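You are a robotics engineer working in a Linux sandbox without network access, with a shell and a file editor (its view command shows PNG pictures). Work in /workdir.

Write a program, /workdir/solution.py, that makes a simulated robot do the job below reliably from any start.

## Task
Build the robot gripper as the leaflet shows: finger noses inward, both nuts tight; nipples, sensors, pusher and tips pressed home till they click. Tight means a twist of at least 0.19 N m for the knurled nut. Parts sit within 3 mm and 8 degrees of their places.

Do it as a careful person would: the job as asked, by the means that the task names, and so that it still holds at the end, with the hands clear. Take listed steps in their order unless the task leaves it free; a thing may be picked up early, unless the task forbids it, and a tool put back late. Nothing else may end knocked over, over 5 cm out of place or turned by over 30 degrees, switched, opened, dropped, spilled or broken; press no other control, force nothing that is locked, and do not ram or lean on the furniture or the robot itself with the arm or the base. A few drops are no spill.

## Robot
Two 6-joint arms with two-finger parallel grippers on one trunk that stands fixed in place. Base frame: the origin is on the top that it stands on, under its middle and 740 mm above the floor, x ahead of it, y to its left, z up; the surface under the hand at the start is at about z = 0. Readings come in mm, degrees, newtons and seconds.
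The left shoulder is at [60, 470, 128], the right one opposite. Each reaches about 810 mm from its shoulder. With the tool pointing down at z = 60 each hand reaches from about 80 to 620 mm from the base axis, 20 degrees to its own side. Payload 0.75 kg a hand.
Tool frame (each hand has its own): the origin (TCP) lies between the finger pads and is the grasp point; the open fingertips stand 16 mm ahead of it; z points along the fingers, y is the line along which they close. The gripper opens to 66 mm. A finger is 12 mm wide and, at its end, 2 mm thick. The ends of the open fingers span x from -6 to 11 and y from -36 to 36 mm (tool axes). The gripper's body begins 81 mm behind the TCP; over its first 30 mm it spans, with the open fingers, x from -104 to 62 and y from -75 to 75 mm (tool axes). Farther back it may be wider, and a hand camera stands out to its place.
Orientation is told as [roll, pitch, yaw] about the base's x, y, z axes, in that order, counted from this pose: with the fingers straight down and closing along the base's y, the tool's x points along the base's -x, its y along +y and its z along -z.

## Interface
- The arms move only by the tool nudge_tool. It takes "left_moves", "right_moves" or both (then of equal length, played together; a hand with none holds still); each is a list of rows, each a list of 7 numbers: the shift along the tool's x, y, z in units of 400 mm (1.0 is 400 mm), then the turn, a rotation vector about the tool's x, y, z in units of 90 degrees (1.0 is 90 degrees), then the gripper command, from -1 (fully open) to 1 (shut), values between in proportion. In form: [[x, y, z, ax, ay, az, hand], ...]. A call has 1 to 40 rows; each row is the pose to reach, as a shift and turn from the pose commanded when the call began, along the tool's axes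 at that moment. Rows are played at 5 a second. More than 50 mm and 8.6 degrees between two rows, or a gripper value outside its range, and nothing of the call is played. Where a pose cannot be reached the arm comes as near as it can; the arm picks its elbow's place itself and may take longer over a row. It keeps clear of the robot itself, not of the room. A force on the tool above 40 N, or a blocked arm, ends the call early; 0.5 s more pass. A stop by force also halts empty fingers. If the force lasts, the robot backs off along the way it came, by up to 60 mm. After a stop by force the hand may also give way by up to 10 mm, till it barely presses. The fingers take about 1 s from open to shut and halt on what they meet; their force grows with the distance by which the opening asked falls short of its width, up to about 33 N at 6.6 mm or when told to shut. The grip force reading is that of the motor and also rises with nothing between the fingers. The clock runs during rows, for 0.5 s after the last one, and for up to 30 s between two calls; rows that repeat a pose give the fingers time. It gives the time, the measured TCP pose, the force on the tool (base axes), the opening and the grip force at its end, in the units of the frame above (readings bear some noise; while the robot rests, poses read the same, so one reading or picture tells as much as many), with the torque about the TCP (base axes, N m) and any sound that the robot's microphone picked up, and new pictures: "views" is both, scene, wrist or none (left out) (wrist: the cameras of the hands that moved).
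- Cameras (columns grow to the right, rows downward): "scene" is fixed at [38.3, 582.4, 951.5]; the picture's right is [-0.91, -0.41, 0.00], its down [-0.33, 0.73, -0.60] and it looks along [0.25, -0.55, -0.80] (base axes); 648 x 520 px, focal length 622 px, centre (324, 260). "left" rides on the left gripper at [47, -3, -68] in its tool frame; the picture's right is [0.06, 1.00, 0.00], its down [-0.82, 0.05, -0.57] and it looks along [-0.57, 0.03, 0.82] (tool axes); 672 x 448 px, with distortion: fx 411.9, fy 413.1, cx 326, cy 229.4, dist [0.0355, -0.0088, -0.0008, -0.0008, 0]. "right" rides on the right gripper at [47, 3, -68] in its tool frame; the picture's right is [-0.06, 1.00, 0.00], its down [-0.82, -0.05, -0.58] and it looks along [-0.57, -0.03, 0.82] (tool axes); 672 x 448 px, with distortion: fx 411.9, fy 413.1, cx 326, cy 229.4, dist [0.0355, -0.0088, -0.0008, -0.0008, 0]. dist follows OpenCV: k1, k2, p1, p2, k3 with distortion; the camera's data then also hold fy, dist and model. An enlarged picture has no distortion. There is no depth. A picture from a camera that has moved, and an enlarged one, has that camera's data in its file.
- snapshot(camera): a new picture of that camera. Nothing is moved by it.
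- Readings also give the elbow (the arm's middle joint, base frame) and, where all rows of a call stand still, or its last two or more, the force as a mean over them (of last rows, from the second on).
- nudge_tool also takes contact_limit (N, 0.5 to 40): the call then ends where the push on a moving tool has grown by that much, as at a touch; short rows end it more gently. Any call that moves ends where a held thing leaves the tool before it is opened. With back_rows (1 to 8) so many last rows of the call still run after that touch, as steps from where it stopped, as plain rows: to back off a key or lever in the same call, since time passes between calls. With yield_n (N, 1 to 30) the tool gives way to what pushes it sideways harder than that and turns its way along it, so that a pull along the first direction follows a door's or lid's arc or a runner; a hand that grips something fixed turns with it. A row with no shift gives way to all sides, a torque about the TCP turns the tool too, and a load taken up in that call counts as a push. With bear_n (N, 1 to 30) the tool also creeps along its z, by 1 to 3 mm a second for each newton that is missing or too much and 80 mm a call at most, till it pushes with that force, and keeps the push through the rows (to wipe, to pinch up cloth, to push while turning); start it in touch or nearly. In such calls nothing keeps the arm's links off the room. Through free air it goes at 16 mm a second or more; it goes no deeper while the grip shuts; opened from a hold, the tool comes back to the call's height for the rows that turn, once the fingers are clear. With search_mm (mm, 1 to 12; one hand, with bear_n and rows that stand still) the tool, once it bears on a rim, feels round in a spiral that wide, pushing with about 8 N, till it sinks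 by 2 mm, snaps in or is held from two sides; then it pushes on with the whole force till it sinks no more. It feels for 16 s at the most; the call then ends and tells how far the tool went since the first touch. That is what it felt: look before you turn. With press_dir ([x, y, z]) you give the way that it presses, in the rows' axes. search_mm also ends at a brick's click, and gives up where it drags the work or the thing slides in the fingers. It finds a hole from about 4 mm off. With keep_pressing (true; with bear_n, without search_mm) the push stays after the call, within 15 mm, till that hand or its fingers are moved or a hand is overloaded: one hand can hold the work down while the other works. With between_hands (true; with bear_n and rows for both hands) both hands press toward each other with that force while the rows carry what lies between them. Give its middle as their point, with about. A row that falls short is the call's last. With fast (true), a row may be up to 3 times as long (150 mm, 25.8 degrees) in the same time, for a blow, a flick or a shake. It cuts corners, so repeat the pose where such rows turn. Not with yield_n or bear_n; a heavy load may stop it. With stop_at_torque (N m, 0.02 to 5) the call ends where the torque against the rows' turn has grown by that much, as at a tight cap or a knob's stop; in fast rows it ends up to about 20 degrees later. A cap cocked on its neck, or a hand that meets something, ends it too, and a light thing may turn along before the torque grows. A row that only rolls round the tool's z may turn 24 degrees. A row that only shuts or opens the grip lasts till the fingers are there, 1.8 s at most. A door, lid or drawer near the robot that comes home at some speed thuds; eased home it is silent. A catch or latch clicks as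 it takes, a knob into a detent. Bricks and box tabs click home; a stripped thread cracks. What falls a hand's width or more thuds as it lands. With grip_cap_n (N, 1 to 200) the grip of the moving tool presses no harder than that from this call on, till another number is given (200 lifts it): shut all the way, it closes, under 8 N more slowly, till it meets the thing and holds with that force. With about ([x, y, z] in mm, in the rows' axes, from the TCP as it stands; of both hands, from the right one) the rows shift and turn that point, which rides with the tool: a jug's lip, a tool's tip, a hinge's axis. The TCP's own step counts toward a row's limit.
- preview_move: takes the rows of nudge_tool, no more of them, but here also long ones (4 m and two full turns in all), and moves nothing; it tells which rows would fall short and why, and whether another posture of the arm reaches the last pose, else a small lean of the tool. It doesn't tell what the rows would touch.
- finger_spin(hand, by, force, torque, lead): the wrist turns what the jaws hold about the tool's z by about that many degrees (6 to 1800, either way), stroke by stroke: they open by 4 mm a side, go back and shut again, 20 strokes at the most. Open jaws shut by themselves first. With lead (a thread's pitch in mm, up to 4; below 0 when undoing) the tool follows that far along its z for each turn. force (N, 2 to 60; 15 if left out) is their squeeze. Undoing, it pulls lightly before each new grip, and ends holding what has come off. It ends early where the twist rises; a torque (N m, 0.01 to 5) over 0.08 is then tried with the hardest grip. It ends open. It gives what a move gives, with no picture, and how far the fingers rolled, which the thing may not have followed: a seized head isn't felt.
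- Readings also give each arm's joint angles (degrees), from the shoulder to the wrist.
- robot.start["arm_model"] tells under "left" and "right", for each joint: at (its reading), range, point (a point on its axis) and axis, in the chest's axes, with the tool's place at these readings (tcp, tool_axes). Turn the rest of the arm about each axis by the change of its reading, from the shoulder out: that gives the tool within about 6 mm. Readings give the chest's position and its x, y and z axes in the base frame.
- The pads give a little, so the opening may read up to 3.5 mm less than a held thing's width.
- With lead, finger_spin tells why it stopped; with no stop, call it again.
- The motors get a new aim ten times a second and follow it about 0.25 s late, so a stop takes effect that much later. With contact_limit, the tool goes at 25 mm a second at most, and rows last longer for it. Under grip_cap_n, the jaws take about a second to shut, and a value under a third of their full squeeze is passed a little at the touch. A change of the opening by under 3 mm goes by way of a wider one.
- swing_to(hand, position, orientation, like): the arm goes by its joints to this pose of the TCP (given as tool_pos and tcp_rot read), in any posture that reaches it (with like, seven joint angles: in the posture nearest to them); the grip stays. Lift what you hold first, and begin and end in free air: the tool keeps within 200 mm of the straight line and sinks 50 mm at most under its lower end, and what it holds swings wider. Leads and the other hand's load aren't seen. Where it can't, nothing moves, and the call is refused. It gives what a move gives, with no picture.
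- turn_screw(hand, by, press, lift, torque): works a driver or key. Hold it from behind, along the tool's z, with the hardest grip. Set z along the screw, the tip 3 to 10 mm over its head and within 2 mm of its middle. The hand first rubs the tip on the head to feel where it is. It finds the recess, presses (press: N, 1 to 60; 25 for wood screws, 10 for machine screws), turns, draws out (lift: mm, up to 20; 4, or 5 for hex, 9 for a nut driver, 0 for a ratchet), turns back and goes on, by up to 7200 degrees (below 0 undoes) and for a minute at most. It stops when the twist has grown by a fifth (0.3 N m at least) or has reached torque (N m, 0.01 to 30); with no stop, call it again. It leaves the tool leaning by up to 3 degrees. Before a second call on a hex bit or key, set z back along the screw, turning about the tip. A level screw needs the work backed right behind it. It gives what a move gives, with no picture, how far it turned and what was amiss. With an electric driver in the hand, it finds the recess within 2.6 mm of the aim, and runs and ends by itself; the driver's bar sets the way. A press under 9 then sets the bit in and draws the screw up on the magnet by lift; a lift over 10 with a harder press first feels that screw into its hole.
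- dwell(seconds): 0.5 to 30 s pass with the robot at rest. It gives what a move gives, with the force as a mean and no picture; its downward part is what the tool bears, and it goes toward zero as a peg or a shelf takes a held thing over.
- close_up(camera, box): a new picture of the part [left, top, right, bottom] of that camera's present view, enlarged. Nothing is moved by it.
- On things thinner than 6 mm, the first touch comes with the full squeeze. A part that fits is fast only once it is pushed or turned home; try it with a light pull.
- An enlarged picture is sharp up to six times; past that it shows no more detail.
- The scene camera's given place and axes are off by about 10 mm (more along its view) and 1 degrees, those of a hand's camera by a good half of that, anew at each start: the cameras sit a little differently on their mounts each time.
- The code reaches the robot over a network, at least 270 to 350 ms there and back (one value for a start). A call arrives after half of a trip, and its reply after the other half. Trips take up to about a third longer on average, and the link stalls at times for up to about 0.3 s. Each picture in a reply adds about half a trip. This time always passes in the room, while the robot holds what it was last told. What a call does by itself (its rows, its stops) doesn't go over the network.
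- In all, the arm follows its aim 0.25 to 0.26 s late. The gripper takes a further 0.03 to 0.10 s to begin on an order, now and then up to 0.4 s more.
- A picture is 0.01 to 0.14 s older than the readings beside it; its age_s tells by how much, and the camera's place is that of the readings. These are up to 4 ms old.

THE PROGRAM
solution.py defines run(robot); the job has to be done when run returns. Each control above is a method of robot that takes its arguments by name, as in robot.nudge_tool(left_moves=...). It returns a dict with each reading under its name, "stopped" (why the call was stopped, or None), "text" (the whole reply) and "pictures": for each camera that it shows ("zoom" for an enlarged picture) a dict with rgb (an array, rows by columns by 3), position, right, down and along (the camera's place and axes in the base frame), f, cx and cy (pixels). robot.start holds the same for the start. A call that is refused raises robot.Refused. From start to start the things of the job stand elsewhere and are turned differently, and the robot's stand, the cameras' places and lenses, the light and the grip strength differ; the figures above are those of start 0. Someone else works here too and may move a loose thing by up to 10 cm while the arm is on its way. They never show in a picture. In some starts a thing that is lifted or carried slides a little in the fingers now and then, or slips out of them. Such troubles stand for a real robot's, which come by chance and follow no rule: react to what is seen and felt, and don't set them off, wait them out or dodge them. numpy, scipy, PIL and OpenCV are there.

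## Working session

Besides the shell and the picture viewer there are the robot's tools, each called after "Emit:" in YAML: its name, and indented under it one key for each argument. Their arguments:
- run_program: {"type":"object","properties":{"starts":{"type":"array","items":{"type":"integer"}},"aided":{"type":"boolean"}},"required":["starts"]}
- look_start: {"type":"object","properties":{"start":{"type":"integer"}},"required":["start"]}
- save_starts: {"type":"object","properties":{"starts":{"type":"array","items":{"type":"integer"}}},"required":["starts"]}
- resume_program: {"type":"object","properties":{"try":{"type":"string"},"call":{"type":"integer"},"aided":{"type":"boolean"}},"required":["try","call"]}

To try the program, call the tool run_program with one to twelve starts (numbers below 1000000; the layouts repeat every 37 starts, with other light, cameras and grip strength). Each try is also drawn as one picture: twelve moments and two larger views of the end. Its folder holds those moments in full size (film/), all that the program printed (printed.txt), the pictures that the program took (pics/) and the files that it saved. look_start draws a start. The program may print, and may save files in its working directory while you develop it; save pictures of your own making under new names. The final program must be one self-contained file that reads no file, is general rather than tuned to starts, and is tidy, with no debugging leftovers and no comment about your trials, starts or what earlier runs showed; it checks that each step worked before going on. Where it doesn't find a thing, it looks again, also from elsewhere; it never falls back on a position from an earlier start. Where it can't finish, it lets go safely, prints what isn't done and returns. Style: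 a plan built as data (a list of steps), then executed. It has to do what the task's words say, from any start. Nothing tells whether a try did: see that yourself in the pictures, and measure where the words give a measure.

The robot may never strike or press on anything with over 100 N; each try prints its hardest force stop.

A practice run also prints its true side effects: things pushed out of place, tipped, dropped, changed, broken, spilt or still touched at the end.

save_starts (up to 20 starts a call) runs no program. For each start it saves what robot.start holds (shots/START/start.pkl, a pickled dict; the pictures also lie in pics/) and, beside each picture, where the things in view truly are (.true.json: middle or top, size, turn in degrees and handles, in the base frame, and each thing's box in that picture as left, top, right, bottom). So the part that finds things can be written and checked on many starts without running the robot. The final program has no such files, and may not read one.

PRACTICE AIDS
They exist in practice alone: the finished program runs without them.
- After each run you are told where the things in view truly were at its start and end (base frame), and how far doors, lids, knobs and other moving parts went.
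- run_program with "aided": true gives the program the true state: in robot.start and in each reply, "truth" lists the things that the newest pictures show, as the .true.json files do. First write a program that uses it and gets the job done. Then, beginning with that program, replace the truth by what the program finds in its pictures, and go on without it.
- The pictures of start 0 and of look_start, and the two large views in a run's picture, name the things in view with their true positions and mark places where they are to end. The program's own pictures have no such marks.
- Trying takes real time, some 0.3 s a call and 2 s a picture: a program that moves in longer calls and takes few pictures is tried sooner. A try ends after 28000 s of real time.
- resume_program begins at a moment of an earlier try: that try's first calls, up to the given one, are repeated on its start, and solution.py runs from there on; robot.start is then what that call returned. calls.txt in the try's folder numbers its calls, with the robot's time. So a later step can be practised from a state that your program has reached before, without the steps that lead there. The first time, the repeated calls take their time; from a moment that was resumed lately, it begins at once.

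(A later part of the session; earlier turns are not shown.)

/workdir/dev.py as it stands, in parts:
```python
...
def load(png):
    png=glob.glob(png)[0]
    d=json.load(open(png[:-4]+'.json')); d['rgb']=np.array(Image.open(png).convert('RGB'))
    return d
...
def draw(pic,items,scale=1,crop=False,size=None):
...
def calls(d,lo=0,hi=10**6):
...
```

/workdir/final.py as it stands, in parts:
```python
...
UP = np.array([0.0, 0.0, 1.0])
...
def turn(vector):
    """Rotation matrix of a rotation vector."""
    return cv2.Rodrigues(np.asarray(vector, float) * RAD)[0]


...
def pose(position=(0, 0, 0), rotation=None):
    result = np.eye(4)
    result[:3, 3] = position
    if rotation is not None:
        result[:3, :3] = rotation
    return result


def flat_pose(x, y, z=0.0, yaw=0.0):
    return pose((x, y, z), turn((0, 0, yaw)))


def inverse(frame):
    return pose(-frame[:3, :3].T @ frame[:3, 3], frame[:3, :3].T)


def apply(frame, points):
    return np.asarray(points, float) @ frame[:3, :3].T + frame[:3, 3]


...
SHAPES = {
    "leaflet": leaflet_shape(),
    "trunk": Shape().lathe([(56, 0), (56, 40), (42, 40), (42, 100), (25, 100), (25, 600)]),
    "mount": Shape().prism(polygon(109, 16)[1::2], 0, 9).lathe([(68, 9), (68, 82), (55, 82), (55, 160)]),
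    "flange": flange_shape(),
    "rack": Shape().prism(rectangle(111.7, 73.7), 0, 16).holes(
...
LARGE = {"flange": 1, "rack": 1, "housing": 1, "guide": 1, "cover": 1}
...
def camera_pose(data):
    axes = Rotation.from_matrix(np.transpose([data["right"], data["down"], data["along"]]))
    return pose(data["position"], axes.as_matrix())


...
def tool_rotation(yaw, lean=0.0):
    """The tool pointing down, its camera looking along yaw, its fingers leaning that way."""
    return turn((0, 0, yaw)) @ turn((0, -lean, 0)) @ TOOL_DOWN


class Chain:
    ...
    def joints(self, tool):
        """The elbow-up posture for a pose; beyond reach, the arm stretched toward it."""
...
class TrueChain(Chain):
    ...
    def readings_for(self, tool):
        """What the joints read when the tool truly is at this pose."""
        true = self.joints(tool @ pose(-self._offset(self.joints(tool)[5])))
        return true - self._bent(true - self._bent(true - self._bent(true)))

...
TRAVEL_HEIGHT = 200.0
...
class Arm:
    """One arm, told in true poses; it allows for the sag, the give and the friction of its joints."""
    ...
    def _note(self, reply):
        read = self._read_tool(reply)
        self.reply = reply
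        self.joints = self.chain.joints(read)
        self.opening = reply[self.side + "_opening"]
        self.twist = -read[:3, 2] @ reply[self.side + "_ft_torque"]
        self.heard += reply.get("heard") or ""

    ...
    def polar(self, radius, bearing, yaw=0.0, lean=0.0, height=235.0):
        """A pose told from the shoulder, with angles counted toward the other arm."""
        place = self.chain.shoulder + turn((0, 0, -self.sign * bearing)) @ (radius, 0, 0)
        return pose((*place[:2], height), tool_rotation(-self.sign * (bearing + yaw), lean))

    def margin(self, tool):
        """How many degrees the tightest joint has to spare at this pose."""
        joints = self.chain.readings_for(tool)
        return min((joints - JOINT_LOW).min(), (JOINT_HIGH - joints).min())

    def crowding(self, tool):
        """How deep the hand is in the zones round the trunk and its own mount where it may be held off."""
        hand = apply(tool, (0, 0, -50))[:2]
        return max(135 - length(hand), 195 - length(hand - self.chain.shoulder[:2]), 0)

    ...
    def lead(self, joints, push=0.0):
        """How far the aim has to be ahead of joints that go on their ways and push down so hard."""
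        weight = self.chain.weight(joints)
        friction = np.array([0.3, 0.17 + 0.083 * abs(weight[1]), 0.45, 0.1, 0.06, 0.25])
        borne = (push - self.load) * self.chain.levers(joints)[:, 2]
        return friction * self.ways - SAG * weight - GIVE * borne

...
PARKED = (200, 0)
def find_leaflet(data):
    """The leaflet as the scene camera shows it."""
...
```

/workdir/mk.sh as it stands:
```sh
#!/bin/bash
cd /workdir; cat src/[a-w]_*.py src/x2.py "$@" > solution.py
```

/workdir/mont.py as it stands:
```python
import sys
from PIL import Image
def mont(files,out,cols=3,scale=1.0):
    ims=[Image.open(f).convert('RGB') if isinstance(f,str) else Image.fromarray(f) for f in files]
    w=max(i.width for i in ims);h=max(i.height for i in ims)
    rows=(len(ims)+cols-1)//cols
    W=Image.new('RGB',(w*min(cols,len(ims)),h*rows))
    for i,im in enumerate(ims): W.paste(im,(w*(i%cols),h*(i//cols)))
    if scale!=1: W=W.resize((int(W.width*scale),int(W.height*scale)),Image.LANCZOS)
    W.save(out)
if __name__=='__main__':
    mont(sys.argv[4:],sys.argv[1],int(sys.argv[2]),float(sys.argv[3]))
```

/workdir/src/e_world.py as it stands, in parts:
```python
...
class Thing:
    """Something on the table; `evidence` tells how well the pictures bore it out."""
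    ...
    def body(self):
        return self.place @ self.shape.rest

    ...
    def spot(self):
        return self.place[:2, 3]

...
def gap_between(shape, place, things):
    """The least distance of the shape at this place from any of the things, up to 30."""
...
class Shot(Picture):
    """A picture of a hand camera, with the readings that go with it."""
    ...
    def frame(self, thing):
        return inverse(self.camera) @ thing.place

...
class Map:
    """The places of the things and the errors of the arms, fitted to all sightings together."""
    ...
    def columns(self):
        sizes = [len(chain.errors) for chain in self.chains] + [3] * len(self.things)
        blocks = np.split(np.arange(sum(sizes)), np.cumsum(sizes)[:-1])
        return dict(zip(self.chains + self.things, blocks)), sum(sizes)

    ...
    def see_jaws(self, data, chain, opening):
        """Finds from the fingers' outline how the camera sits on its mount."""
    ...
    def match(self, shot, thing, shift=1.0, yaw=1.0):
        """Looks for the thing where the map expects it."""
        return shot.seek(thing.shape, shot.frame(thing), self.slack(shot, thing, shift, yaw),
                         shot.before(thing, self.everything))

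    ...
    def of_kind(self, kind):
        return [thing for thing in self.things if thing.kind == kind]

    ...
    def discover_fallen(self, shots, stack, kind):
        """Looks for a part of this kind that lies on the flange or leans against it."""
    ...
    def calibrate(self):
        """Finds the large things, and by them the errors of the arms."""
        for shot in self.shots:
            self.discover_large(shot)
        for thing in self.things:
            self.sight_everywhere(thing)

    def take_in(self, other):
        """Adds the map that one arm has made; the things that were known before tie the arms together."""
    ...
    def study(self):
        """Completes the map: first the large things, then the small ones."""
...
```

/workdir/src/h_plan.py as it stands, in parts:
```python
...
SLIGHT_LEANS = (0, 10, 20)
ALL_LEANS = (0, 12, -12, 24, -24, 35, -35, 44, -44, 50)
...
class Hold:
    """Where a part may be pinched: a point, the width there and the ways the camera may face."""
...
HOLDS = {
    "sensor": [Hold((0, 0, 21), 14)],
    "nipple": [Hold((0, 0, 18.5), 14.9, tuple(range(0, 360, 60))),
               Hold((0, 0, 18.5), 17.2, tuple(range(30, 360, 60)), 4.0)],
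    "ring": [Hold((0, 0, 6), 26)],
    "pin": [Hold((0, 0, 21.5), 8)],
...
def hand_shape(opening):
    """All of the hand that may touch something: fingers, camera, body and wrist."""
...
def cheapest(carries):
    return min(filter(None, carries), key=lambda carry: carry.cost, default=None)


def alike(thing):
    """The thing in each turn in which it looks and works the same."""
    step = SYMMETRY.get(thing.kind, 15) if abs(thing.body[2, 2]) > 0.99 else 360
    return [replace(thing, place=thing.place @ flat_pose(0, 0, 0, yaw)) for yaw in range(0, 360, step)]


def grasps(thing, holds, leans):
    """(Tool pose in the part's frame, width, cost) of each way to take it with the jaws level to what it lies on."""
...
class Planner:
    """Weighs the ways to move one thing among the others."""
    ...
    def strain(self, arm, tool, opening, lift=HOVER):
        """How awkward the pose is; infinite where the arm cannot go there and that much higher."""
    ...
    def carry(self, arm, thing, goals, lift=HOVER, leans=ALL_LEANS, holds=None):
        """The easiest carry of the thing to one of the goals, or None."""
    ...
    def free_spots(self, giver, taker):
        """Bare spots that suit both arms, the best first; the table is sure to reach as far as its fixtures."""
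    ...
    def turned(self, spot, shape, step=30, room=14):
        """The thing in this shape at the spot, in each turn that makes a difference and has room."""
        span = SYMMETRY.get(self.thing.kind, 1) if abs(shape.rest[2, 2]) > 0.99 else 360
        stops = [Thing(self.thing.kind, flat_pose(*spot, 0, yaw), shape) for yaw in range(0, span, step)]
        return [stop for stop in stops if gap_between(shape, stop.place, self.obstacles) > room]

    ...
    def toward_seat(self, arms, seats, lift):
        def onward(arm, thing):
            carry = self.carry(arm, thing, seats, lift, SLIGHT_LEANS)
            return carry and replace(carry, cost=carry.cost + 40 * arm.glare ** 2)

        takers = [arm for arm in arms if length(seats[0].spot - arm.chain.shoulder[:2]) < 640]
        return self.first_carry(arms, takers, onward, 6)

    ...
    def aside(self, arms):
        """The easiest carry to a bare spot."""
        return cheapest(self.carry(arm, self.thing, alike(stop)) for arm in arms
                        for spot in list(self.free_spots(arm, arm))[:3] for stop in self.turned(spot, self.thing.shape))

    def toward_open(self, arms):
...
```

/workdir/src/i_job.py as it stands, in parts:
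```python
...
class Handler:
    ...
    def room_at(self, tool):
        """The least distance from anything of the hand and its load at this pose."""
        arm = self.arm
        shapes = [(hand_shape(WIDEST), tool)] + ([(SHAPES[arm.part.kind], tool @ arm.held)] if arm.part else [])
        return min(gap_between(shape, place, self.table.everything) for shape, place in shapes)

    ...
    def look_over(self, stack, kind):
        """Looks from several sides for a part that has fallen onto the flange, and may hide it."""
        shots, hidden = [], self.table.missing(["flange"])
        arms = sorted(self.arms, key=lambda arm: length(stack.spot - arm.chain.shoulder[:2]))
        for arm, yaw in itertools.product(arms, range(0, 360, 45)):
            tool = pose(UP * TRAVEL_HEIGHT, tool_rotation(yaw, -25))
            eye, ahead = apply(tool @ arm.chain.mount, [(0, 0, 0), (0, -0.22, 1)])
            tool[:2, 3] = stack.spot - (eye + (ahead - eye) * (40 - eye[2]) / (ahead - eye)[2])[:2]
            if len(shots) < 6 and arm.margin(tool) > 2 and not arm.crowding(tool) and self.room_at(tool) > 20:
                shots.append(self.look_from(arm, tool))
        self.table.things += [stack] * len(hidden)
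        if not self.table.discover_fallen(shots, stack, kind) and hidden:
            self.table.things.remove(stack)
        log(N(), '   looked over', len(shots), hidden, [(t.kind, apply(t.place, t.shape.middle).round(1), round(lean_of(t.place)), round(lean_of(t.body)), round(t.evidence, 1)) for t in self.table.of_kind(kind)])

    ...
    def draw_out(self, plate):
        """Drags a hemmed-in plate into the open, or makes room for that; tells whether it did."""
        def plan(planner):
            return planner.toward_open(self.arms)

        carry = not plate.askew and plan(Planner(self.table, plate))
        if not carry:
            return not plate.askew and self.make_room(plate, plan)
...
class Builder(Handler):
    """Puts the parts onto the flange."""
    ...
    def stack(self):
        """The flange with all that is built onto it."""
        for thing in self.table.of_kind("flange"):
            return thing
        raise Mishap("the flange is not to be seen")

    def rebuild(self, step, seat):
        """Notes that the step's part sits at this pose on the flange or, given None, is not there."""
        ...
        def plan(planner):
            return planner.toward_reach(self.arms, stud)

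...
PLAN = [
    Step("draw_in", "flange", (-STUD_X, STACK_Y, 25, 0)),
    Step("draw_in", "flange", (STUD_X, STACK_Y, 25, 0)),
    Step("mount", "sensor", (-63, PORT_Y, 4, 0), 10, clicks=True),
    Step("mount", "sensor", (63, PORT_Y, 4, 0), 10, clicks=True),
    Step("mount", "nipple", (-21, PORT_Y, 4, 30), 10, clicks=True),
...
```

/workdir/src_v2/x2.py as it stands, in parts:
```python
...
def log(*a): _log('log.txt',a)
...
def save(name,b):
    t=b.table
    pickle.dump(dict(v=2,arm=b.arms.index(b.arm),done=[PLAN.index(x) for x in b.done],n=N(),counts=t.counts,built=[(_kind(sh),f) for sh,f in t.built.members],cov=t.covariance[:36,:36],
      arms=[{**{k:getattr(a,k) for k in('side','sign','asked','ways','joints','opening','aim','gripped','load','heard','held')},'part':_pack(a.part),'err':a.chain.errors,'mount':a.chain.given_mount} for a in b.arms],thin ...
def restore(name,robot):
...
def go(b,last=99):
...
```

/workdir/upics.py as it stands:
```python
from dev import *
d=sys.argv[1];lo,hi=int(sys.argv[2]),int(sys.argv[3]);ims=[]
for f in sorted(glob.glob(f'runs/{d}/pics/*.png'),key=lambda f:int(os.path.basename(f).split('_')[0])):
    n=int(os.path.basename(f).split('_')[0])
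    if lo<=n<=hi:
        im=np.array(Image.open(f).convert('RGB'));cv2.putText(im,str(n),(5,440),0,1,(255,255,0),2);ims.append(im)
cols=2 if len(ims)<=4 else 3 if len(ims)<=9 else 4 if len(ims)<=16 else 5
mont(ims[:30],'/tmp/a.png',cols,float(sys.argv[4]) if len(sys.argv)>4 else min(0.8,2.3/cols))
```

```bash
cd /workdir && cat > r600.py <<'E'
from dev import *
D='runs/072_start600/pics/'
F=sorted(glob.glob(D+'*.png'),key=lambda f:int(os.path.basename(f).split('_')[0]))
num=lambda f:int(os.path.basename(f).split('_')[0])
def shot(arm,f,op=66):
    d=load(f);j=arm.chain.joints(camera_pose(d)@inverse(arm.chain.given_mount));return Shot(d,arm.chain,j,op)
if __name__=='__main__':
    class R: start=pickle.load(open('shots/600/start.pkl','rb'))
    arms=[Arm(R,'left'),Arm(R,'right')]
    fixtures=[Thing("trunk", pose())] + [Thing("mount", flat_pose(*arm.chain.shoulder[:2])) for arm in arms]
    fixtures.append(find_leaflet(load(D+'003_scene.png')))
    table=Map([a.chain for a in arms],fixtures)
    for arm in arms:
        fs=[f for f in F if arm.side in f and 0<num(f)<80]
        half=Map([arm.chain],fixtures);half.see_jaws(load(fs[0]),arm.chain,66)
        half.shots=[shot(arm,f) for f in fs[1:]];half.calibrate();table.take_in(half)
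    table.study();b=Builder(arms,table)
    for step in PLAN[:9]:
        b.done.add(step)
        if step.action=='mount':
            b.rebuild(step,flat_pose(*step.seat))
    table.things=[t for t in table.things if table.counts[t.kind] and t.kind!='housing']
    s=shot(arms[0],D+'394_left.png');arms[0].joints=s.joints;arms[0].aim=s.joints+arms[0].lead(s.joints)
    a=arms[1];a.joints=a.chain.readings_for(a.polar(*PARKED));a.aim=a.joints+a.lead(a.joints)
    print([(t.kind,t.spot.round()) for t in table.things]);save('st600_',b)
E
time python3 r600.py; cat > t600.py <<'E'
from r600 import *
import dev,time
dev.log2=print
b=restore('st600_0.pkl',None);a=b.arms[0]
b.table.index,_=b.table.columns();b.table.index={c:b.table.index[c] for c in b.table.chains}
shots=[shot(a,D+f'{n}_left.png') for n in (394,398,402,396,400)]
print([round(b.table.match(s,b.stack).quality,2) for s in shots])
t=time.time();print(b.table.discover_fallen(shots,b.stack,'housing'),time.time()-t)
h=b.table.of_kind('housing')[0]
mont([draw(s,[(h.shape,s.frame(h)),(b.stack.shape,s.frame(b.stack))],2,True,500) for s in shots],'/tmp/a.png',3,1)
Arm.is_held_off=lambda s,t:False
step=PLAN[9];seats=alike(Thing(step.kind,b.stack.place@flat_pose(*step.seat)))
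P=Planner(b.table,h)
for g,w,c in grasps(h,HOLDS['housing'],ALL_LEANS):
    T=h.body@g;print(round(c*12),a.margin(T).round(),round(gap_between(hand_shape(60),T,P.obstacles),1),P.strain(a,T,60))
c=P.toward_seat(b.arms,seats,72);print(c and (c.arm.side,c.cost,c.goal in seats))
E
python3 t600.py
```

```text
[('guide', array([277., 381.])), ('cover', array([425., 402.])), ('flange', array([349., 151.])), ('rack', array([293., -98.])), ('tip', array([ 340., -196.])), ('pusher', array([ 322., -257.])), ('piston', array([ 403., -325.])), ('nut', array([ 401., -102.])), ('slide', array([205.,  37.])), ('slide', array([ 212., -289.])), ('finger', array([183., -35.])), ('finger', array([ 491., -246.])), ('tip', array([501.,  70.])), ('nut', array([416., -30.]))]
[0.55, 0.73, 0.64, 0.65, 0.64]
    fallen? housing [347. 164.  38.] 40 40 8.1 5 [0.96 0.98]
    fallen? housing [347. 164.  38.] 40 40 8.1 5 [0.96 0.98]
    fallen? housing [347. 164.  38.] 40 40 8.1 5 [0.96 0.98]
    fallen? housing [347. 164.  38.] 40 40 8.1 5 [0.96 0.98]
    fallen? housing [347. 164.  38.] 40 40 8.1 5 [0.96 0.98]
    fallen? housing [347. 164.  38.] 40 40 8.1 5 [0.96 0.98]
    fallen? housing [347. 164.  38.] 40 40 8.1 5 [0.96 0.98]
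    fallen? housing [347. 164.  38.] 40 40 8.1 5 [0.96 0.98]
    fallen? housing [347. 164.  38.] 40 40 8.1 5 [0.96 0.98]
    fallen? housing [358. 160.   9.] 18 18 -0.9 5 [0.29 0.9 ]
    fallen? housing [358. 160.   7.] 17 17 -0.2 5 [0.37 0.9 ]
    fallen? housing [350. 161.  12.] 2 2 0.1 5 [0.4  0.91]
    fallen? housing [369. 169.   5.] 7 7 0.9 5 [0.47 0.8 ]
    fallen? housing [369. 169.   5.] 7 7 0.9 5 [0.47 0.8 ]
    fallen? housing [351. 178.   1.] 18 18 -0.7 5 [0.33 0.78]
    fallen? housing [351. 159.  15.] 12 12 -0.7 5 [0.33 0.91]
True 11.00062370300293
0 29.0 -3.9 inf
0 35.0 -3.9 inf
12 24.0 -3.0 inf
12 41.0 -4.6 inf
12 36.0 -4.8 inf
12 25.0 -3.0 inf
24 12.0 -8.3 inf
24 45.0 -4.5 inf
24 44.0 -4.1 inf
24 11.0 -2.0 inf
35 -1.0 -19.0 inf
35 30.0 -7.6 inf
35 30.0 -3.1 inf
35 -1.0 -3.2 inf
44 -12.0 -9.0 inf
44 15.0 -3.0 inf
44 15.0 -2.3 inf
44 -13.0 -3.8 inf
50 -21.0 -4.1 inf
50 4.0 -2.5 inf
None
real	1m40.507s
user	1m40.338s
sys	0m0.648s
```

View /tmp/a.png

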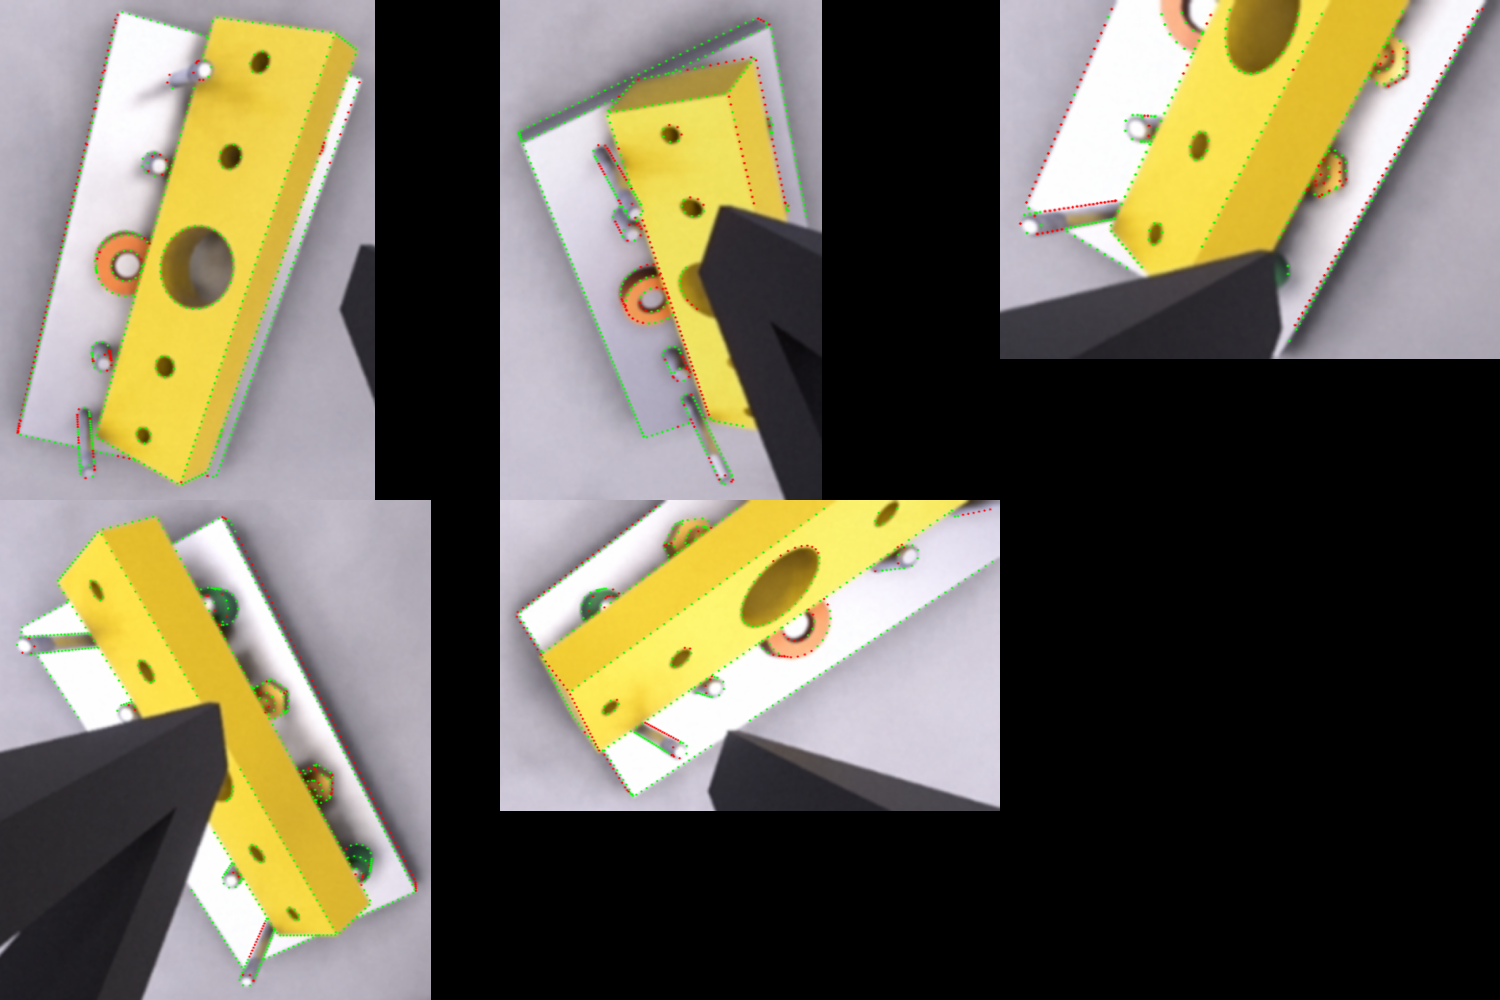

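```bash
cd /workdir && grep -n "def jaws_shape" -A18 src/d_kin.py; sed -i 's/^dev.log2=print/pass/; /^for g,w,c/,$d' t600.py && cat >> t600.py <<'E'
print(inverse(b.stack.place)@h.body)
pickle.dump(h.place,open('/tmp/h600.pkl','wb'))
for roll in (0,-10,-20,10,20):
  for z in (16,20):
    out=[]
    for x in (-30,-24,-12,0,12,24,30):
        best=-99
        for g,w,c in grasps(h,[Hold((x,0,z),46,(0,180))],SLIGHT_LEANS):
            T=h.body@pose((0,0,z))@pose(rotation=turn((roll,0,0)))@pose((0,0,-z))@g;best=max(best,gap_between(hand_shape(60),T,P.obstacles))
        out.append(round(best,1))
    print(roll,z,out)
E
python3 t600.py
```

```text
68:def jaws_shape(opening):
69-    """The gripper's fingers in the tool's frame, with the edges that outline them to the camera."""
70-    blade = np.array([(-25.7, 6.6, -50), (-1.9, -0.08, 15.47), (8.11, -0.08, 15.47),
71-                      (8.11, 1.53, 15.47), (14.15, 15.12, -15), (21.1, 30.7, -50),
72-                      (-1.9, 1.53, 15.47), (-25.7, 30.7, -50), (21.1, 6.6, -50)])
73-    root = np.array([(x, y, z) for x, z in ((16, -30), (26, -46), (-20, -30), (26, -55))
74-                     for y in (12, 70)])
75-    shape = Shape()
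76-    for side in (1, -1):
77-        corners = (blade + (0, opening / 2, 0)) * (1, side, 1)
78-        shape.lines += zip(corners[:4], corners[1:5])
79-        shape.solid(corners).solid((root + (0, opening / 2, 0)) * (1, side, 1))
80-    return shape
81-
82-
83-class TrueChain(Chain):
84-    """An arm with the errors that its readings do not show.
85-
86-    These are six joint offsets, the give of four joints under weight, the sideways offset of the
[0.55, 0.73, 0.64, 0.65, 0.64]
True 11.143203735351562
[[  1.     0.    -0.     9.68]
 [  0.     0.76   0.65 -16.58]
 [  0.    -0.65   0.76  29.08]
 [  0.     0.     0.     1.  ]]
0 16 [1.9, -1.8, -3.4, -3.2, 2.8, 1.2, 1.1]
0 20 [1.9, -1.2, -3.1, -1.7, 3.1, 0.9, 0.7]
-10 16 [-0.0, -2.3, -3.4, -3.8, 0.2, 0.8, 0.8]
-10 20 [1.9, -2.3, -2.9, -2.9, 2.8, 3.3, 3.2]
-20 16 [-2.0, -2.0, -2.4, -2.2, -1.8, -1.8, -1.7]
-20 20 [0.2, -1.6, -3.9, -3.3, 0.8, 1.3, 1.3]
10 16 [1.9, -0.6, -2.1, -0.5, 3.1, -0.4, -1.2]
10 20 [3.0, 1.1, 1.0, 1.0, 4.1, -0.6, -0.9]
20 16 [4.2, 2.5, 2.4, 2.5, 4.3, 0.0, -0.8]
20 20 [7.0, 5.1, 4.9, 4.9, 7.0, 0.3, -0.6]
```

```bash
cd /workdir && python3 - <<'E'
def sub(f,a,b):
    s=open(f).read(); assert s.count(a)==1,(f,a,s.count(a)); open(f,'w').write(s.replace(a,b))
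sub('src/h_plan.py','''        """The easiest carry to a bare spot."""
        return cheapest(self.carry(arm, self.thing, alike(stop)) for arm in arms
                        for spot in list(self.free_spots(arm, arm))[:3] for stop in self.turned(spot, self.thing.shape))
''','''        """The easiest carry to a bare spot; a plate that lies askew may be gripped off its middle."""
        thing, holds = self.thing, HOLDS[self.thing.kind]
        if thing.askew and thing.kind in LARGE:
            holds = [replace(hold, point=(x, 0, hold.point[2]), cost=abs(x) / 4)
                     for x in sorted(range(-36, 37, 6), key=abs) for hold in holds]
        return cheapest(self.carry(arm, thing, alike(stop), holds=holds) for arm in arms
                        for spot in list(self.free_spots(arm, arm))[:3] for stop in self.turned(spot, thing.shape))
''')
sub('src/i_job.py','''        def plan(planner):
            if planner.thing.shape is SHAPES[step.kind]:
''','''        def plan(planner):
            if planner.thing.askew:
                return planner.aside(self.arms)
            if planner.thing.shape is SHAPES[step.kind]:
''')
E
cat > t.py <<'E'
def run(robot):
    b=restore('/workdir/st600_0.pkl',robot)
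    for a in b.arms:
        a._note(robot.start);a.aim=a.joints+a.lead(a.joints);a.glare=0
    b.table.index={c:np.arange(18)+18*i for i,c in enumerate(b.table.chains)}
    try:
        b.look_over(b.stack,'housing')
    except Exception: log('CRASH',traceback.format_exc()[-900:])
    go(b,10)
E
sed -i '/^print(inverse/,$d' t600.py; cat >> t600.py <<'E'
t=time.time();c=P.aside(b.arms);print(c and (c.arm.side,c.cost,c.goal.spot,c.grasp),time.time()-t)
for arm in b.arms:
  for yaw in range(0,360,45):
    tool = pose(UP * TRAVEL_HEIGHT, tool_rotation(yaw, -25))
    eye, ahead = apply(tool @ arm.chain.mount, [(0, 0, 0), (0, -0.22, 1)])
    tool[:2, 3] = b.stack.spot - (eye + (ahead - eye) * (40 - eye[2]) / (ahead - eye)[2])[:2]
    print(arm.side,yaw,tool[:3,3].round(),round(arm.margin(tool)),arm.crowding(tool),round(b.room_at(tool)))
E
python3 t600.py; ./mk.sh t.py
```

```text
[0.55, 0.73, 0.64, 0.65, 0.64]
True 11.800025463104248
('left', 8.039115218918562, array([110., 168.]), array([[ 1. , -0. ,  0. , 15.5],
       [-0. , -1. ,  0. ,  0. ],
       [ 0. ,  0. , -1. , 27.5],
       [ 0. ,  0. ,  0. ,  1. ]])) 3.105241537094116
left 0 [368. 155. 200.] 7 0 30
left 45 [359. 167. 200.] 30 0 30
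left 90 [345. 170. 200.] 52 0 30
left 135 [333. 161. 200.] -6 0 30
left 180 [331. 147. 200.] 50 0 30
left 225 [339. 135. 200.] 26 0 30
left 270 [353. 133. 200.] 4 0 30
left 315 [365. 141. 200.] -7 0 30
right 0 [373. 155. 200.] -10 0 30
right 45 [363. 170. 200.] -10 0 30
right 90 [345. 175. 200.] -10 0 30
right 135 [330. 165. 200.] -10 0 30
right 180 [326. 147. 200.] -10 0 30
right 225 [335. 132. 200.] -10 0 30
right 270 [353. 128. 200.] -10 0 30
right 315 [368. 137. 200.] -10 0 30
```

```bash
cd /workdir && python3 - <<'E'
def sub(f,a,b):
    s=open(f).read(); assert s.count(a)==1,(f,a,s.count(a)); open(f,'w').write(s.replace(a,b))
sub('src/i_job.py','''        for arm, yaw in itertools.product(arms, range(0, 360, 45)):
            tool = pose(UP * TRAVEL_HEIGHT, tool_rotation(yaw, -25))
''','''        for arm, lean, yaw in itertools.product(arms, (-25, -5, 10), range(0, 360, 45)):
            tool = pose(UP * TRAVEL_HEIGHT, tool_rotation(yaw, lean))
''')
E
./mk.sh t.py; sed -n 349,355p runs/072_start600/calls.txt
```

```text
349 631.1 s nudge_tool
350 632.6 s swing_to
351 635.2 s nudge_tool
352 637.2 s swing_to
353 638.3 s nudge_tool
354 640.4 s swing_to
355 641.5 s nudge_tool
```

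Emit:
resume_program:
  try: "072_start600"
  call: 353
  aided: true

```text
start 600: the program ran to its end; ended at 773 s after 58 calls; force stops 0; side effects: none; picture: runs/074_start600/film.png
truly, at the start (base frame, mm): gripper flange middle [345.0, 155.0, 37.0], turned 144.0 degrees; dowel pin middle [149.0, -209.0, 15.0], turned 179.0 degrees; dowel pin middle [374.0, -186.0, 15.0], turned 45.0 degrees; orange cushion ring middle [502.0, -120.0, 5.0], turned -83.0 degrees; yellow housing middle [92.0, 211.0, 12.0], turned 104.0 degrees; piston middle [402.0, -322.0, 24.0], turned 78.0 degrees; blue guide plate middle [271.0, 384.0, 7.0], turned -168.0 degrees; jaw slide middle [202.0, 40.0, 18.0], turned -78.0 degrees; jaw slide middle [210.0, -286.0, 18.0], turned 147.0 degrees; black cover plate middle [419.0, 406.0, 5.0], turned -101.0 degrees; gripper finger middle [485.0, -242.0, 24.0], turned 178.0 degrees; gripper finger middle [185.0, -32.0, 24.0], turned 0.0 degrees; brass hose nipple middle [400.0, -143.0, 17.0], turned -125.0 degrees; brass hose nipple middle [474.0, 138.0, 17.0], turned 5.0 degrees; green sensor middle [309.0, 30.0, 18.0], turned 128.0 degrees; green sensor middle [78.0, -17.0, 18.0], turned 15.0 degrees
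truly, at the end (base frame, mm): gripper flange middle [345.0, 155.0, 37.0], turned 144.0 degrees; dowel pin middle [298.0, 162.0, 18.0], turned -175.0 degrees; orange cushion ring middle [332.0, 137.0, 19.0], turned -31.0 degrees; yellow housing middle [333.0, 138.0, 26.0], turned 144.0 degrees; piston middle [402.0, -322.0, 24.0], turned 78.0 degrees; blue guide plate middle [271.0, 384.0, 7.0], turned -168.0 degrees; jaw slide middle [202.0, 40.0, 18.0], turned -78.0 degrees; jaw slide middle [210.0, -286.0, 18.0], turned 147.0 degrees; black cover plate middle [419.0, 406.0, 5.0], turned -101.0 degrees; gripper finger middle [485.0, -242.0, 24.0], turned 178.0 degrees; gripper finger middle [185.0, -32.0, 24.0], turned 0.0 degrees; brass hose nipple middle [347.0, 193.0, 21.0], turned -156.0 degrees; brass hose nipple middle [381.0, 169.0, 21.0], turned -35.0 degrees; green sensor middle [415.0, 144.0, 22.0], turned 111.0 degrees; green sensor middle [313.0, 218.0, 22.0], turned 42.0 degrees; knurled nut middle [413.0, -26.0, 9.0], turned -19.0 degrees
```

```bash
cd /workdir && cut -c1-190 runs/074_start600/log.txt | head -42; python3 upics.py 074_start600 395 999
```

```text
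2 TRUTH odd pin [366. 113. 18.] yaw 106.0 tilt 0
2 TRUTH odd housing [342. 167. 38.] yaw 144.0 tilt 139
2 TRUTH odd guide [271. 384. 7.] yaw -168.0 tilt 0
2 TRUTH odd cover [419. 406. 5.] yaw -101.0 tilt 0
12 looked over 6 [] [('housing', array([347.2, 163.7, 38.4]), 40, 40, 9.1)]
=== STEP 9 mount housing try 1 call 12 t 658.7
## 12 housing 40 [352. 170.] left [110. 168.] cost 8.1 lean 40 joints [-65. 29. 93. 35. 82. -41.] [-80. 1. 130. 0. 48. 10.]
14 seen housing 0.97 0.97 293 [-0.45 -0.46 -0.07 -0.63 -0.06 0.01]
17 l at part miss [-0. -0.9 -0.1] [-0.2 0.1 -0.1] F [-0.5, -1.0, 2.2] open 60.0
18 HEARD pop
18 l shut miss [ 0.4 0.5 -0.7] [ 0. 0.1 -0.1] F [-0.4, -0.6, 4.9] open 45.7 pop
19 held 0.94 404 [-0.15 0.02 0.42 0.21 0.06 0.06]
22 held 0.97 406 [ 0.16 0.03 0.02 0.01 -0.14 -0.04]
24 l on table miss [-2.1 -0.2 1.5] [-0.1 -0.4 -0.4] F [0.8, 0.1, 7.7] open 45.7
25 l on table miss [-2. -0.3 1.5] [-0. -1.1 -0.4] F [-0.8, 7.1, 11.9] open 45.7
26 l on table miss [-1.8 -0.5 1.2] [-0.2 -0.1 -0.3] F [-3.1, 1.0, 8.6] open 45.7
28 l open pos [108.8 182.4 27.2] F [-1.1, 0.5, 2.0] open 62.7
29 TRUTH odd housing [103. 171. 12.] yaw 90.0 tilt 180
29 seen housing 0.99 0.99 345 [-0.26 2.01 1.07 0.01 0.13 -0.37]
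=== STEP 9 mount housing try 2 call 29 t 717.6
## 29 housing 0 [108. 168.] left direct cost 1.7 lean 0 joints [-81. 4. 127. 0. 49. 9.] [-51. 23. 95. 0. 62. -15.]
32 seen housing 0.99 0.99 302 [ 0.14 0.17 0.91 0.01 0.16 -0.05]
34 l at part miss [-0.8 0.3 -1.5] [ 0.6 -0. 0. ] F [0.5, 1.3, 1.7] open 59.7
35 l shut miss [-0.8 -0.9 -1.5] [ 0.3 -0.2 0. ] F [0.8, -1.5, 2.4] open 45.7
36 held 0.97 389 [-0.14 0.02 1.33 0.09 0.23 0.03]
39 held 0.97 389 [-0.01 0.03 -0.03 0.14 0.03 0.01]
39 stack 0.85 0.83 161 [-1. -0.65 0.09 0.01 0.02 0.11]
41 TRUTH odd flange [345. 155. 37.] yaw 144.0 tilt 0
41 TRUTH odd pin [298. 161. 18.] yaw -174.0 tilt 0
41 TRUTH odd ring [332. 137. 19.] yaw -31.0 tilt 0
41 TRUTH odd nipple [347. 193. 21.] yaw -156.0 tilt 0
41 TRUTH odd sensor [415. 144. 22.] yaw 111.0 tilt 0
41 TRUTH odd sensor [313. 218. 22.] yaw 42.0 tilt 0
41 held 0.95 389 [ 0.02 -0.03 -0.03 -0.09 0.03 -0.01]
41 stack 0.0 0.0 0 [-0. 0. 0. 0. 0. 0.]
42 TRUTH odd nipple [381. 169. 21.] yaw -35.0 tilt 0
42 held 0.95 389 [-0.01 0.03 -0.01 0.08 -0.02 0.01]
42 stack 0.88 0.7 81 [-0.38 -0.02 0.13 0.03 0.02 -0.01]
43 l level 7 miss [-0.1 0.6 -0.9] [0.1 0.2 0.4] F [1.0, -0.2, -1.0] open 45.7
44 l level 3 miss [ 0.4 0.8 -0.7] [ 0.1 -0.1 0.2] F [0.5, -1.6, -0.8] open 45.7
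45 l level -4 miss [ 0.8 -0.1 1. ] [-0. -0.1 -0. ] F [-1.1, -1.1, -0.3] open 45.7
46 l down miss [-0.3 0.9 44.4] [0.4 0.3 0. ] F [-2.4, 1.8, -2.5] open 45.7
```

View /tmp/a.png

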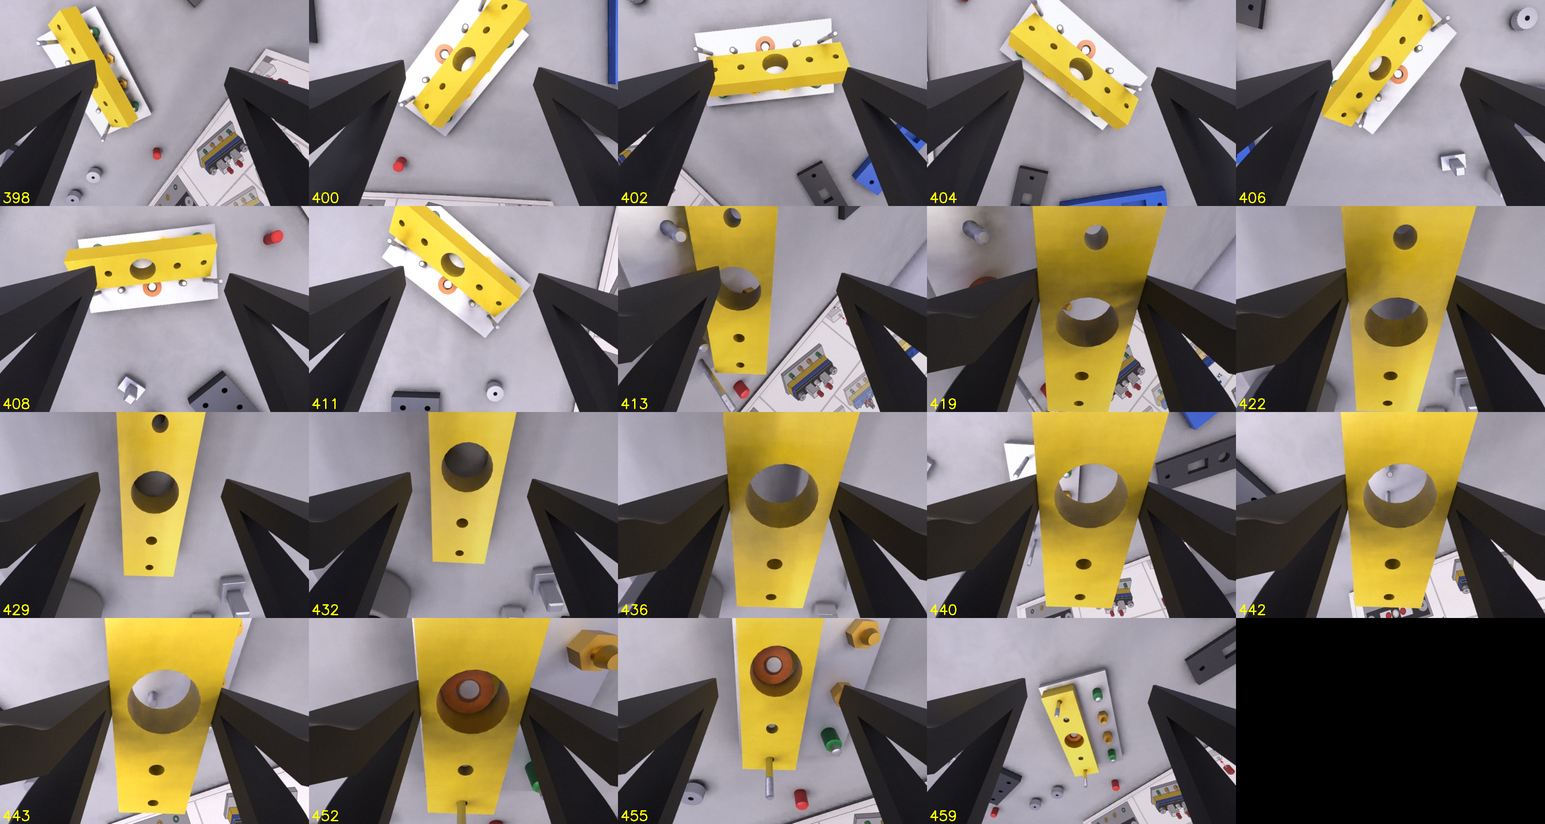

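```bash
cd /workdir && tail -22 runs/074_start600/log.txt | cut -c1-150; python3 - <<'E'
from dev import *
for n,name,k,r in calls('074_start600'):
    if r.get('heard'): print(n,name,repr(r['heard']),[l for l in r['text'].split('\n') if 'pop' in l or 'heard' in l.lower()])
    if r.get('truth') and n in (4,12,14,19,58): print(n,[(t['name'][-6:],t['centre'],t['yaw'],t['tilt']) for t in r['truth'] if 'sensor' in t['name'] or 'nipple' in t['name']])
print([t for t in r['truth'] if 'sensor' in t['name']][:1])
E
grep -H -B2 -A2 "HEARD.*pop" runs/0[3-7]*/log.txt | cut -c1-170 | head -70
```

```text
49 l down miss [-0.5 0.7 9.6] [ 0.2 0.2 -0.1] F [1.0, -1.3, -0.6] open 45.7
50 l down miss [0.3 0.4 1. ] [ 0.2 0.1 -0. ] F [-0.2, -0.4, 1.0] open 45.7
51 l pressed 3 miss [0.3 0.5 0.5] [ 0.2 0.1 -0. ] F [1.5, -1.0, 3.0] open 45.7
51 held 0.97 377 [-0.04 -0.02 -0. -0.06 0.13 -0.03]
SEATED 0 [0.34 0.53 0.48]
53 l open pos [341. 131.4 39.1] F [3.0, -3.0, 0.2] open 62.7
54 TRUTH odd housing [333. 138. 26.] yaw 144.0 tilt 180
54 stack 0.81 0.78 782 [ 0.21 -0.12 0.18 0.53 0.12 -0.13]
54 seated housing 0.99 293 [ 0.05 -0.12 0.02 -0.22 -0.14 0.09]
TRUE housing [-0.3 -1.2 0. ] 180 0.0 flange [345.0, 155.0, 37.0] 144.0
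ALL DONE []
FINAL
TRUE flange [ 74. -22. -25.1] 0 0.0 flange [345.0, 155.0, 37.0] 144.0
TRUE flange [-74. -22. -25.1] 0 0.0 flange [345.0, 155.0, 37.0] 144.0
TRUE sensor [-0.1 -0.2 0. ] 0 -33.0 flange [345.0, 155.0, 37.0] 144.0
TRUE sensor [-0.1 -0.2 0. ] 0 -102.0 flange [345.0, 155.0, 37.0] 144.0
TRUE nipple [ 0.1 -0.5 0.5] 0 -179.0 flange [345.0, 155.0, 37.0] 144.0
TRUE nipple [-0.3 0.1 0.5] 0 60.0 flange [345.0, 155.0, 37.0] 144.0
TRUE ring [-0.1 0.2 0. ] 0 -175.0 flange [345.0, 155.0, 37.0] 144.0
TRUE pin [-0.5 -1. 0. ] 0 -38.0 flange [345.0, 155.0, 37.0] 144.0
TRUE pin [ 0.1 -0. 0. ] 0 41.0 flange [345.0, 155.0, 37.0] 144.0
TRUE housing [-0.3 -1.2 0. ] 180 0.0 flange [345.0, 155.0, 37.0] 144.0
4 [('nipple', [347.0, 193.0, 21.0], -156.0, 0), ('nipple', [381.0, 169.0, 21.0], -35.0, 0), ('sensor', [415.0, 144.0, 22.0], 111.0, 0), ('sensor', [313.0, 218.0, 22.0], 42.0, 0)]
12 [('nipple', [347.0, 193.0, 21.0], -156.0, 0), ('nipple', [381.0, 169.0, 21.0], -35.0, 0), ('sensor', [415.0, 144.0, 22.0], 111.0, 0), ('sensor', [313.0, 218.0, 22.0], 42.0, 0)]
14 [('nipple', [347.0, 193.0, 21.0], -156.0, 0), ('nipple', [381.0, 169.0, 21.0], -35.0, 0), ('sensor', [415.0, 144.0, 22.0], 111.0, 0), ('sensor', [313.0, 218.0, 22.0], 42.0, 0)]
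18 nudge_tool 'pop' ['heard: pop']
19 [('nipple', [347.0, 193.0, 21.0], -156.0, 0), ('nipple', [381.0, 169.0, 21.0], -35.0, 0), ('sensor', [415.0, 144.0, 22.0], 111.0, 0), ('sensor', [313.0, 218.0, 22.0], 42.0, 0)]
58 [('nipple', [347.0, 193.0, 21.0], -156.0, 0), ('nipple', [381.0, 169.0, 21.0], -35.0, 0), ('sensor', [415.0, 144.0, 22.0], 111.0, 0), ('sensor', [313.0, 218.0, 22.0], 42.0, 0)]
[{'name': 'green sensor', 'centre': [415.0, 144.0, 22.0], 'size': [14.0, 14.0, 36.0], 'yaw': 111.0, 'tilt': 0, 'foot_top_z': [4.0, 40.0]}]
runs/034_start10/log.txt-154 held 0.88 121 [-0.16 0.33 0.03 0.46 0.16 0.05]
runs/034_start10/log.txt-SEATED 0 [ 0.04 -0.01 0.16]
runs/034_start10/log.txt:155 HEARD pop
runs/034_start10/log.txt-156 r open pos [209.9 7.7 31.6] F [0.4, 2.6, -2.4] open 22.6
runs/034_start10/log.txt-157 stack 0.8 964 [-0.11 0.01 -0.06 -0.11 0.03 -0.03]
--
runs/034_start10/log.txt-228 r shut miss [-0.3 -1.1 -2.2] [-0.3 0.3 0.1] F [2.3, 4.3, 4.6] open 45.6
runs/034_start10/log.txt-229 held 0.22 339 [-0.9 0.16 0.32 -0.02 0.61 0.24]
runs/034_start10/log.txt:231 HEARD pop
runs/034_start10/log.txt-232 held 0.23 333 [-0.44 -0.45 -0.27 -0.15 1.03 0.05] SLID 0.26 302 [-1.08 0.15 6.57 0.27 1.91 0.07]
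runs/034_start10/log.txt-232 stack 0.0 0 [ 2.95 -2.31 -1.57 -0.45 -0.64 -1.2 ]
--
runs/034_start10/log.txt-241 r on table miss [0.2 6.6 3.4] [ 1.6 -0.3 0. ] F [-2.1, 0.1, 22.4] open 45.6
runs/034_start10/log.txt-242 r on table miss [0.2 6.6 3.4] [ 1.6 -0.3 0.1] F [-1.4, 8.9, 24.1] open 45.6
runs/034_start10/log.txt:244 HEARD pop
runs/034_start10/log.txt-244 r open pos [184.6 -6.6 29.9] F [0.2, -3.1, 0.3] open 61.4 pop
runs/034_start10/log.txt-245 TRUTH odd housing [159. -81. 25.] yaw -105.0 tilt 171
--
runs/034_start6/log.txt-80 held 0.7 126 [-0.03 0.06 -0.07 0.11 0.16 -0. ]
runs/034_start6/log.txt-SEATED 0 [-0.08 0.09 0.31]
runs/034_start6/log.txt:81 HEARD pop
runs/034_start6/log.txt-82 l open pos [243.8 71.4 30.7] F [0.5, 3.6, 0.4] open 21.5
runs/034_start6/log.txt-83 stack 0.73 371 [ 0.06 -0.45 0.09 0.13 -0.19 -0.01]
--
runs/035_start6/log.txt:81 HEARD pop
runs/035_start6/log.txt-81 l push 16 pos [242.1 70.8 30.2] F [1.0, -1.9, 26.0] open 12.5 pop
--
runs/037_start9/log.txt-124 held 0.9 111 [ 0.46 -0.84 0.4 -4.23 -2.27 -0.57]
runs/037_start9/log.txt-SEATED 0 [ 0.06 0.29 -0.31]
runs/037_start9/log.txt:125 HEARD pop
runs/037_start9/log.txt-126 r open pos [218. 21.4 33.3] F [1.2, 4.0, -2.1] open 32.6
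runs/037_start9/log.txt-127 stack 0.84 0.8 862 [ 0.26 -0.08 1.91 0.25 -0.04 -0.02]
--
runs/045_start10/log.txt-180 r down miss [-0.4 -1.3 0.4] [-0.5 -0.4 0.3] F [3.1, 3.8, 8.8] open 12.7 snap
runs/045_start10/log.txt-SEATED 0 [-0.4 -1.29 0.45]
runs/045_start10/log.txt:181 HEARD pop
runs/045_start10/log.txt-182 r open pos [252.8 -0.3 35.2] F [0.4, 2.9, -2.2] open 29.4
runs/045_start10/log.txt-183 stack 0.83 0.82 603 [ 0.08 -0.59 0.01 -0.07 0.06 -0.27]
--
runs/045_start10/log.txt-200 r at part miss [ 0.4 0.1 -0.2] [ 0.1 -0. 0.1] F [0.5, 2.3, 3.0] open 28.5
runs/045_start10/log.txt-201 r shut miss [ 0.1 -0.1 -1.1] [-0. 0. 0.1] F [2.8, 2.3, 4.8] open 12.7
runs/045_start10/log.txt:202 HEARD pop
runs/045_start10/log.txt-202 held 0.83 121 [-0.05 0.01 0.16 0.08 0.11 0. ]
runs/045_start10/log.txt-205 held 0.81 121 [0.05 0.01 0.12 0.04 0.1 0. ]
--
runs/045_start12/log.txt-135 held 0.89 119 [ 0.14 -0.28 -0.31 -0.32 -0. 0.5 ]
runs/045_start12/log.txt-SEATED 0 [-0.11 0.62 -0.12]
runs/045_start12/log.txt:136 HEARD pop
runs/045_start12/log.txt-137 l open pos [295.6 -14.3 36.4] F [3.6, -5.8, -1.0] open 32.4
runs/045_start12/log.txt-138 stack 0.82 0.75 452 [-0.3 0.3 -0.09 0.14 -0.04 -0.01]
--
runs/045_start5/log.txt-113 l down miss [-0.2 0.1 0.3] [ 0.2 -0.7 0.1] F [0.6, -1.8, 4.5] open 12.5 snap
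runs/045_start5/log.txt-SEATED 0 [-0.24 0.11 0.25]
runs/045_start5/log.txt:114 HEARD pop
runs/045_start5/log.txt-115 l open pos [174.6 126.4 36.9] F [1.1, 0.9, -1.2] open 29.6
runs/045_start5/log.txt-116 TRUTH odd sensor [170. 130. 22.] yaw -140.0 tilt 0
--
runs/045_start5/log.txt-133 l at part miss [-0.5 0.7 -0.8] [ 0.2 -0. 0.1] F [0.5, 0.1, 2.4] open 27.7
runs/045_start5/log.txt-134 l shut miss [-0.1 1. -1. ] [ 0.1 -0.2 0. ] F [0.8, -0.8, 6.6] open 12.5
runs/045_start5/log.txt:135 HEARD pop
runs/045_start5/log.txt-135 held 0.7 113 [-0.07 -0.43 0.29 -0.31 -0.01 0. ]
runs/045_start5/log.txt-138 held 0.67 113 [-0. 0.02 0.07 0.01 0.05 0. ]
--
runs/074_start600/log.txt-14 seen housing 0.97 0.97 293 [-0.45 -0.46 -0.07 -0.63 -0.06 0.01]
runs/074_start600/log.txt-17 l at part miss [-0. -0.9 -0.1] [-0.2 0.1 -0.1] F [-0.5, -1.0, 2.2] open 60.0
runs/074_start600/log.txt:18 HEARD pop
runs/074_start600/log.txt-18 l shut miss [ 0.4 0.5 -0.7] [ 0. 0.1 -0.1] F [-0.4, -0.6, 4.9] open 45.7 pop
runs/074_start600/log.txt-19 held 0.94 404 [-0.15 0.02 0.42 0.21 0.06 0.06]
```

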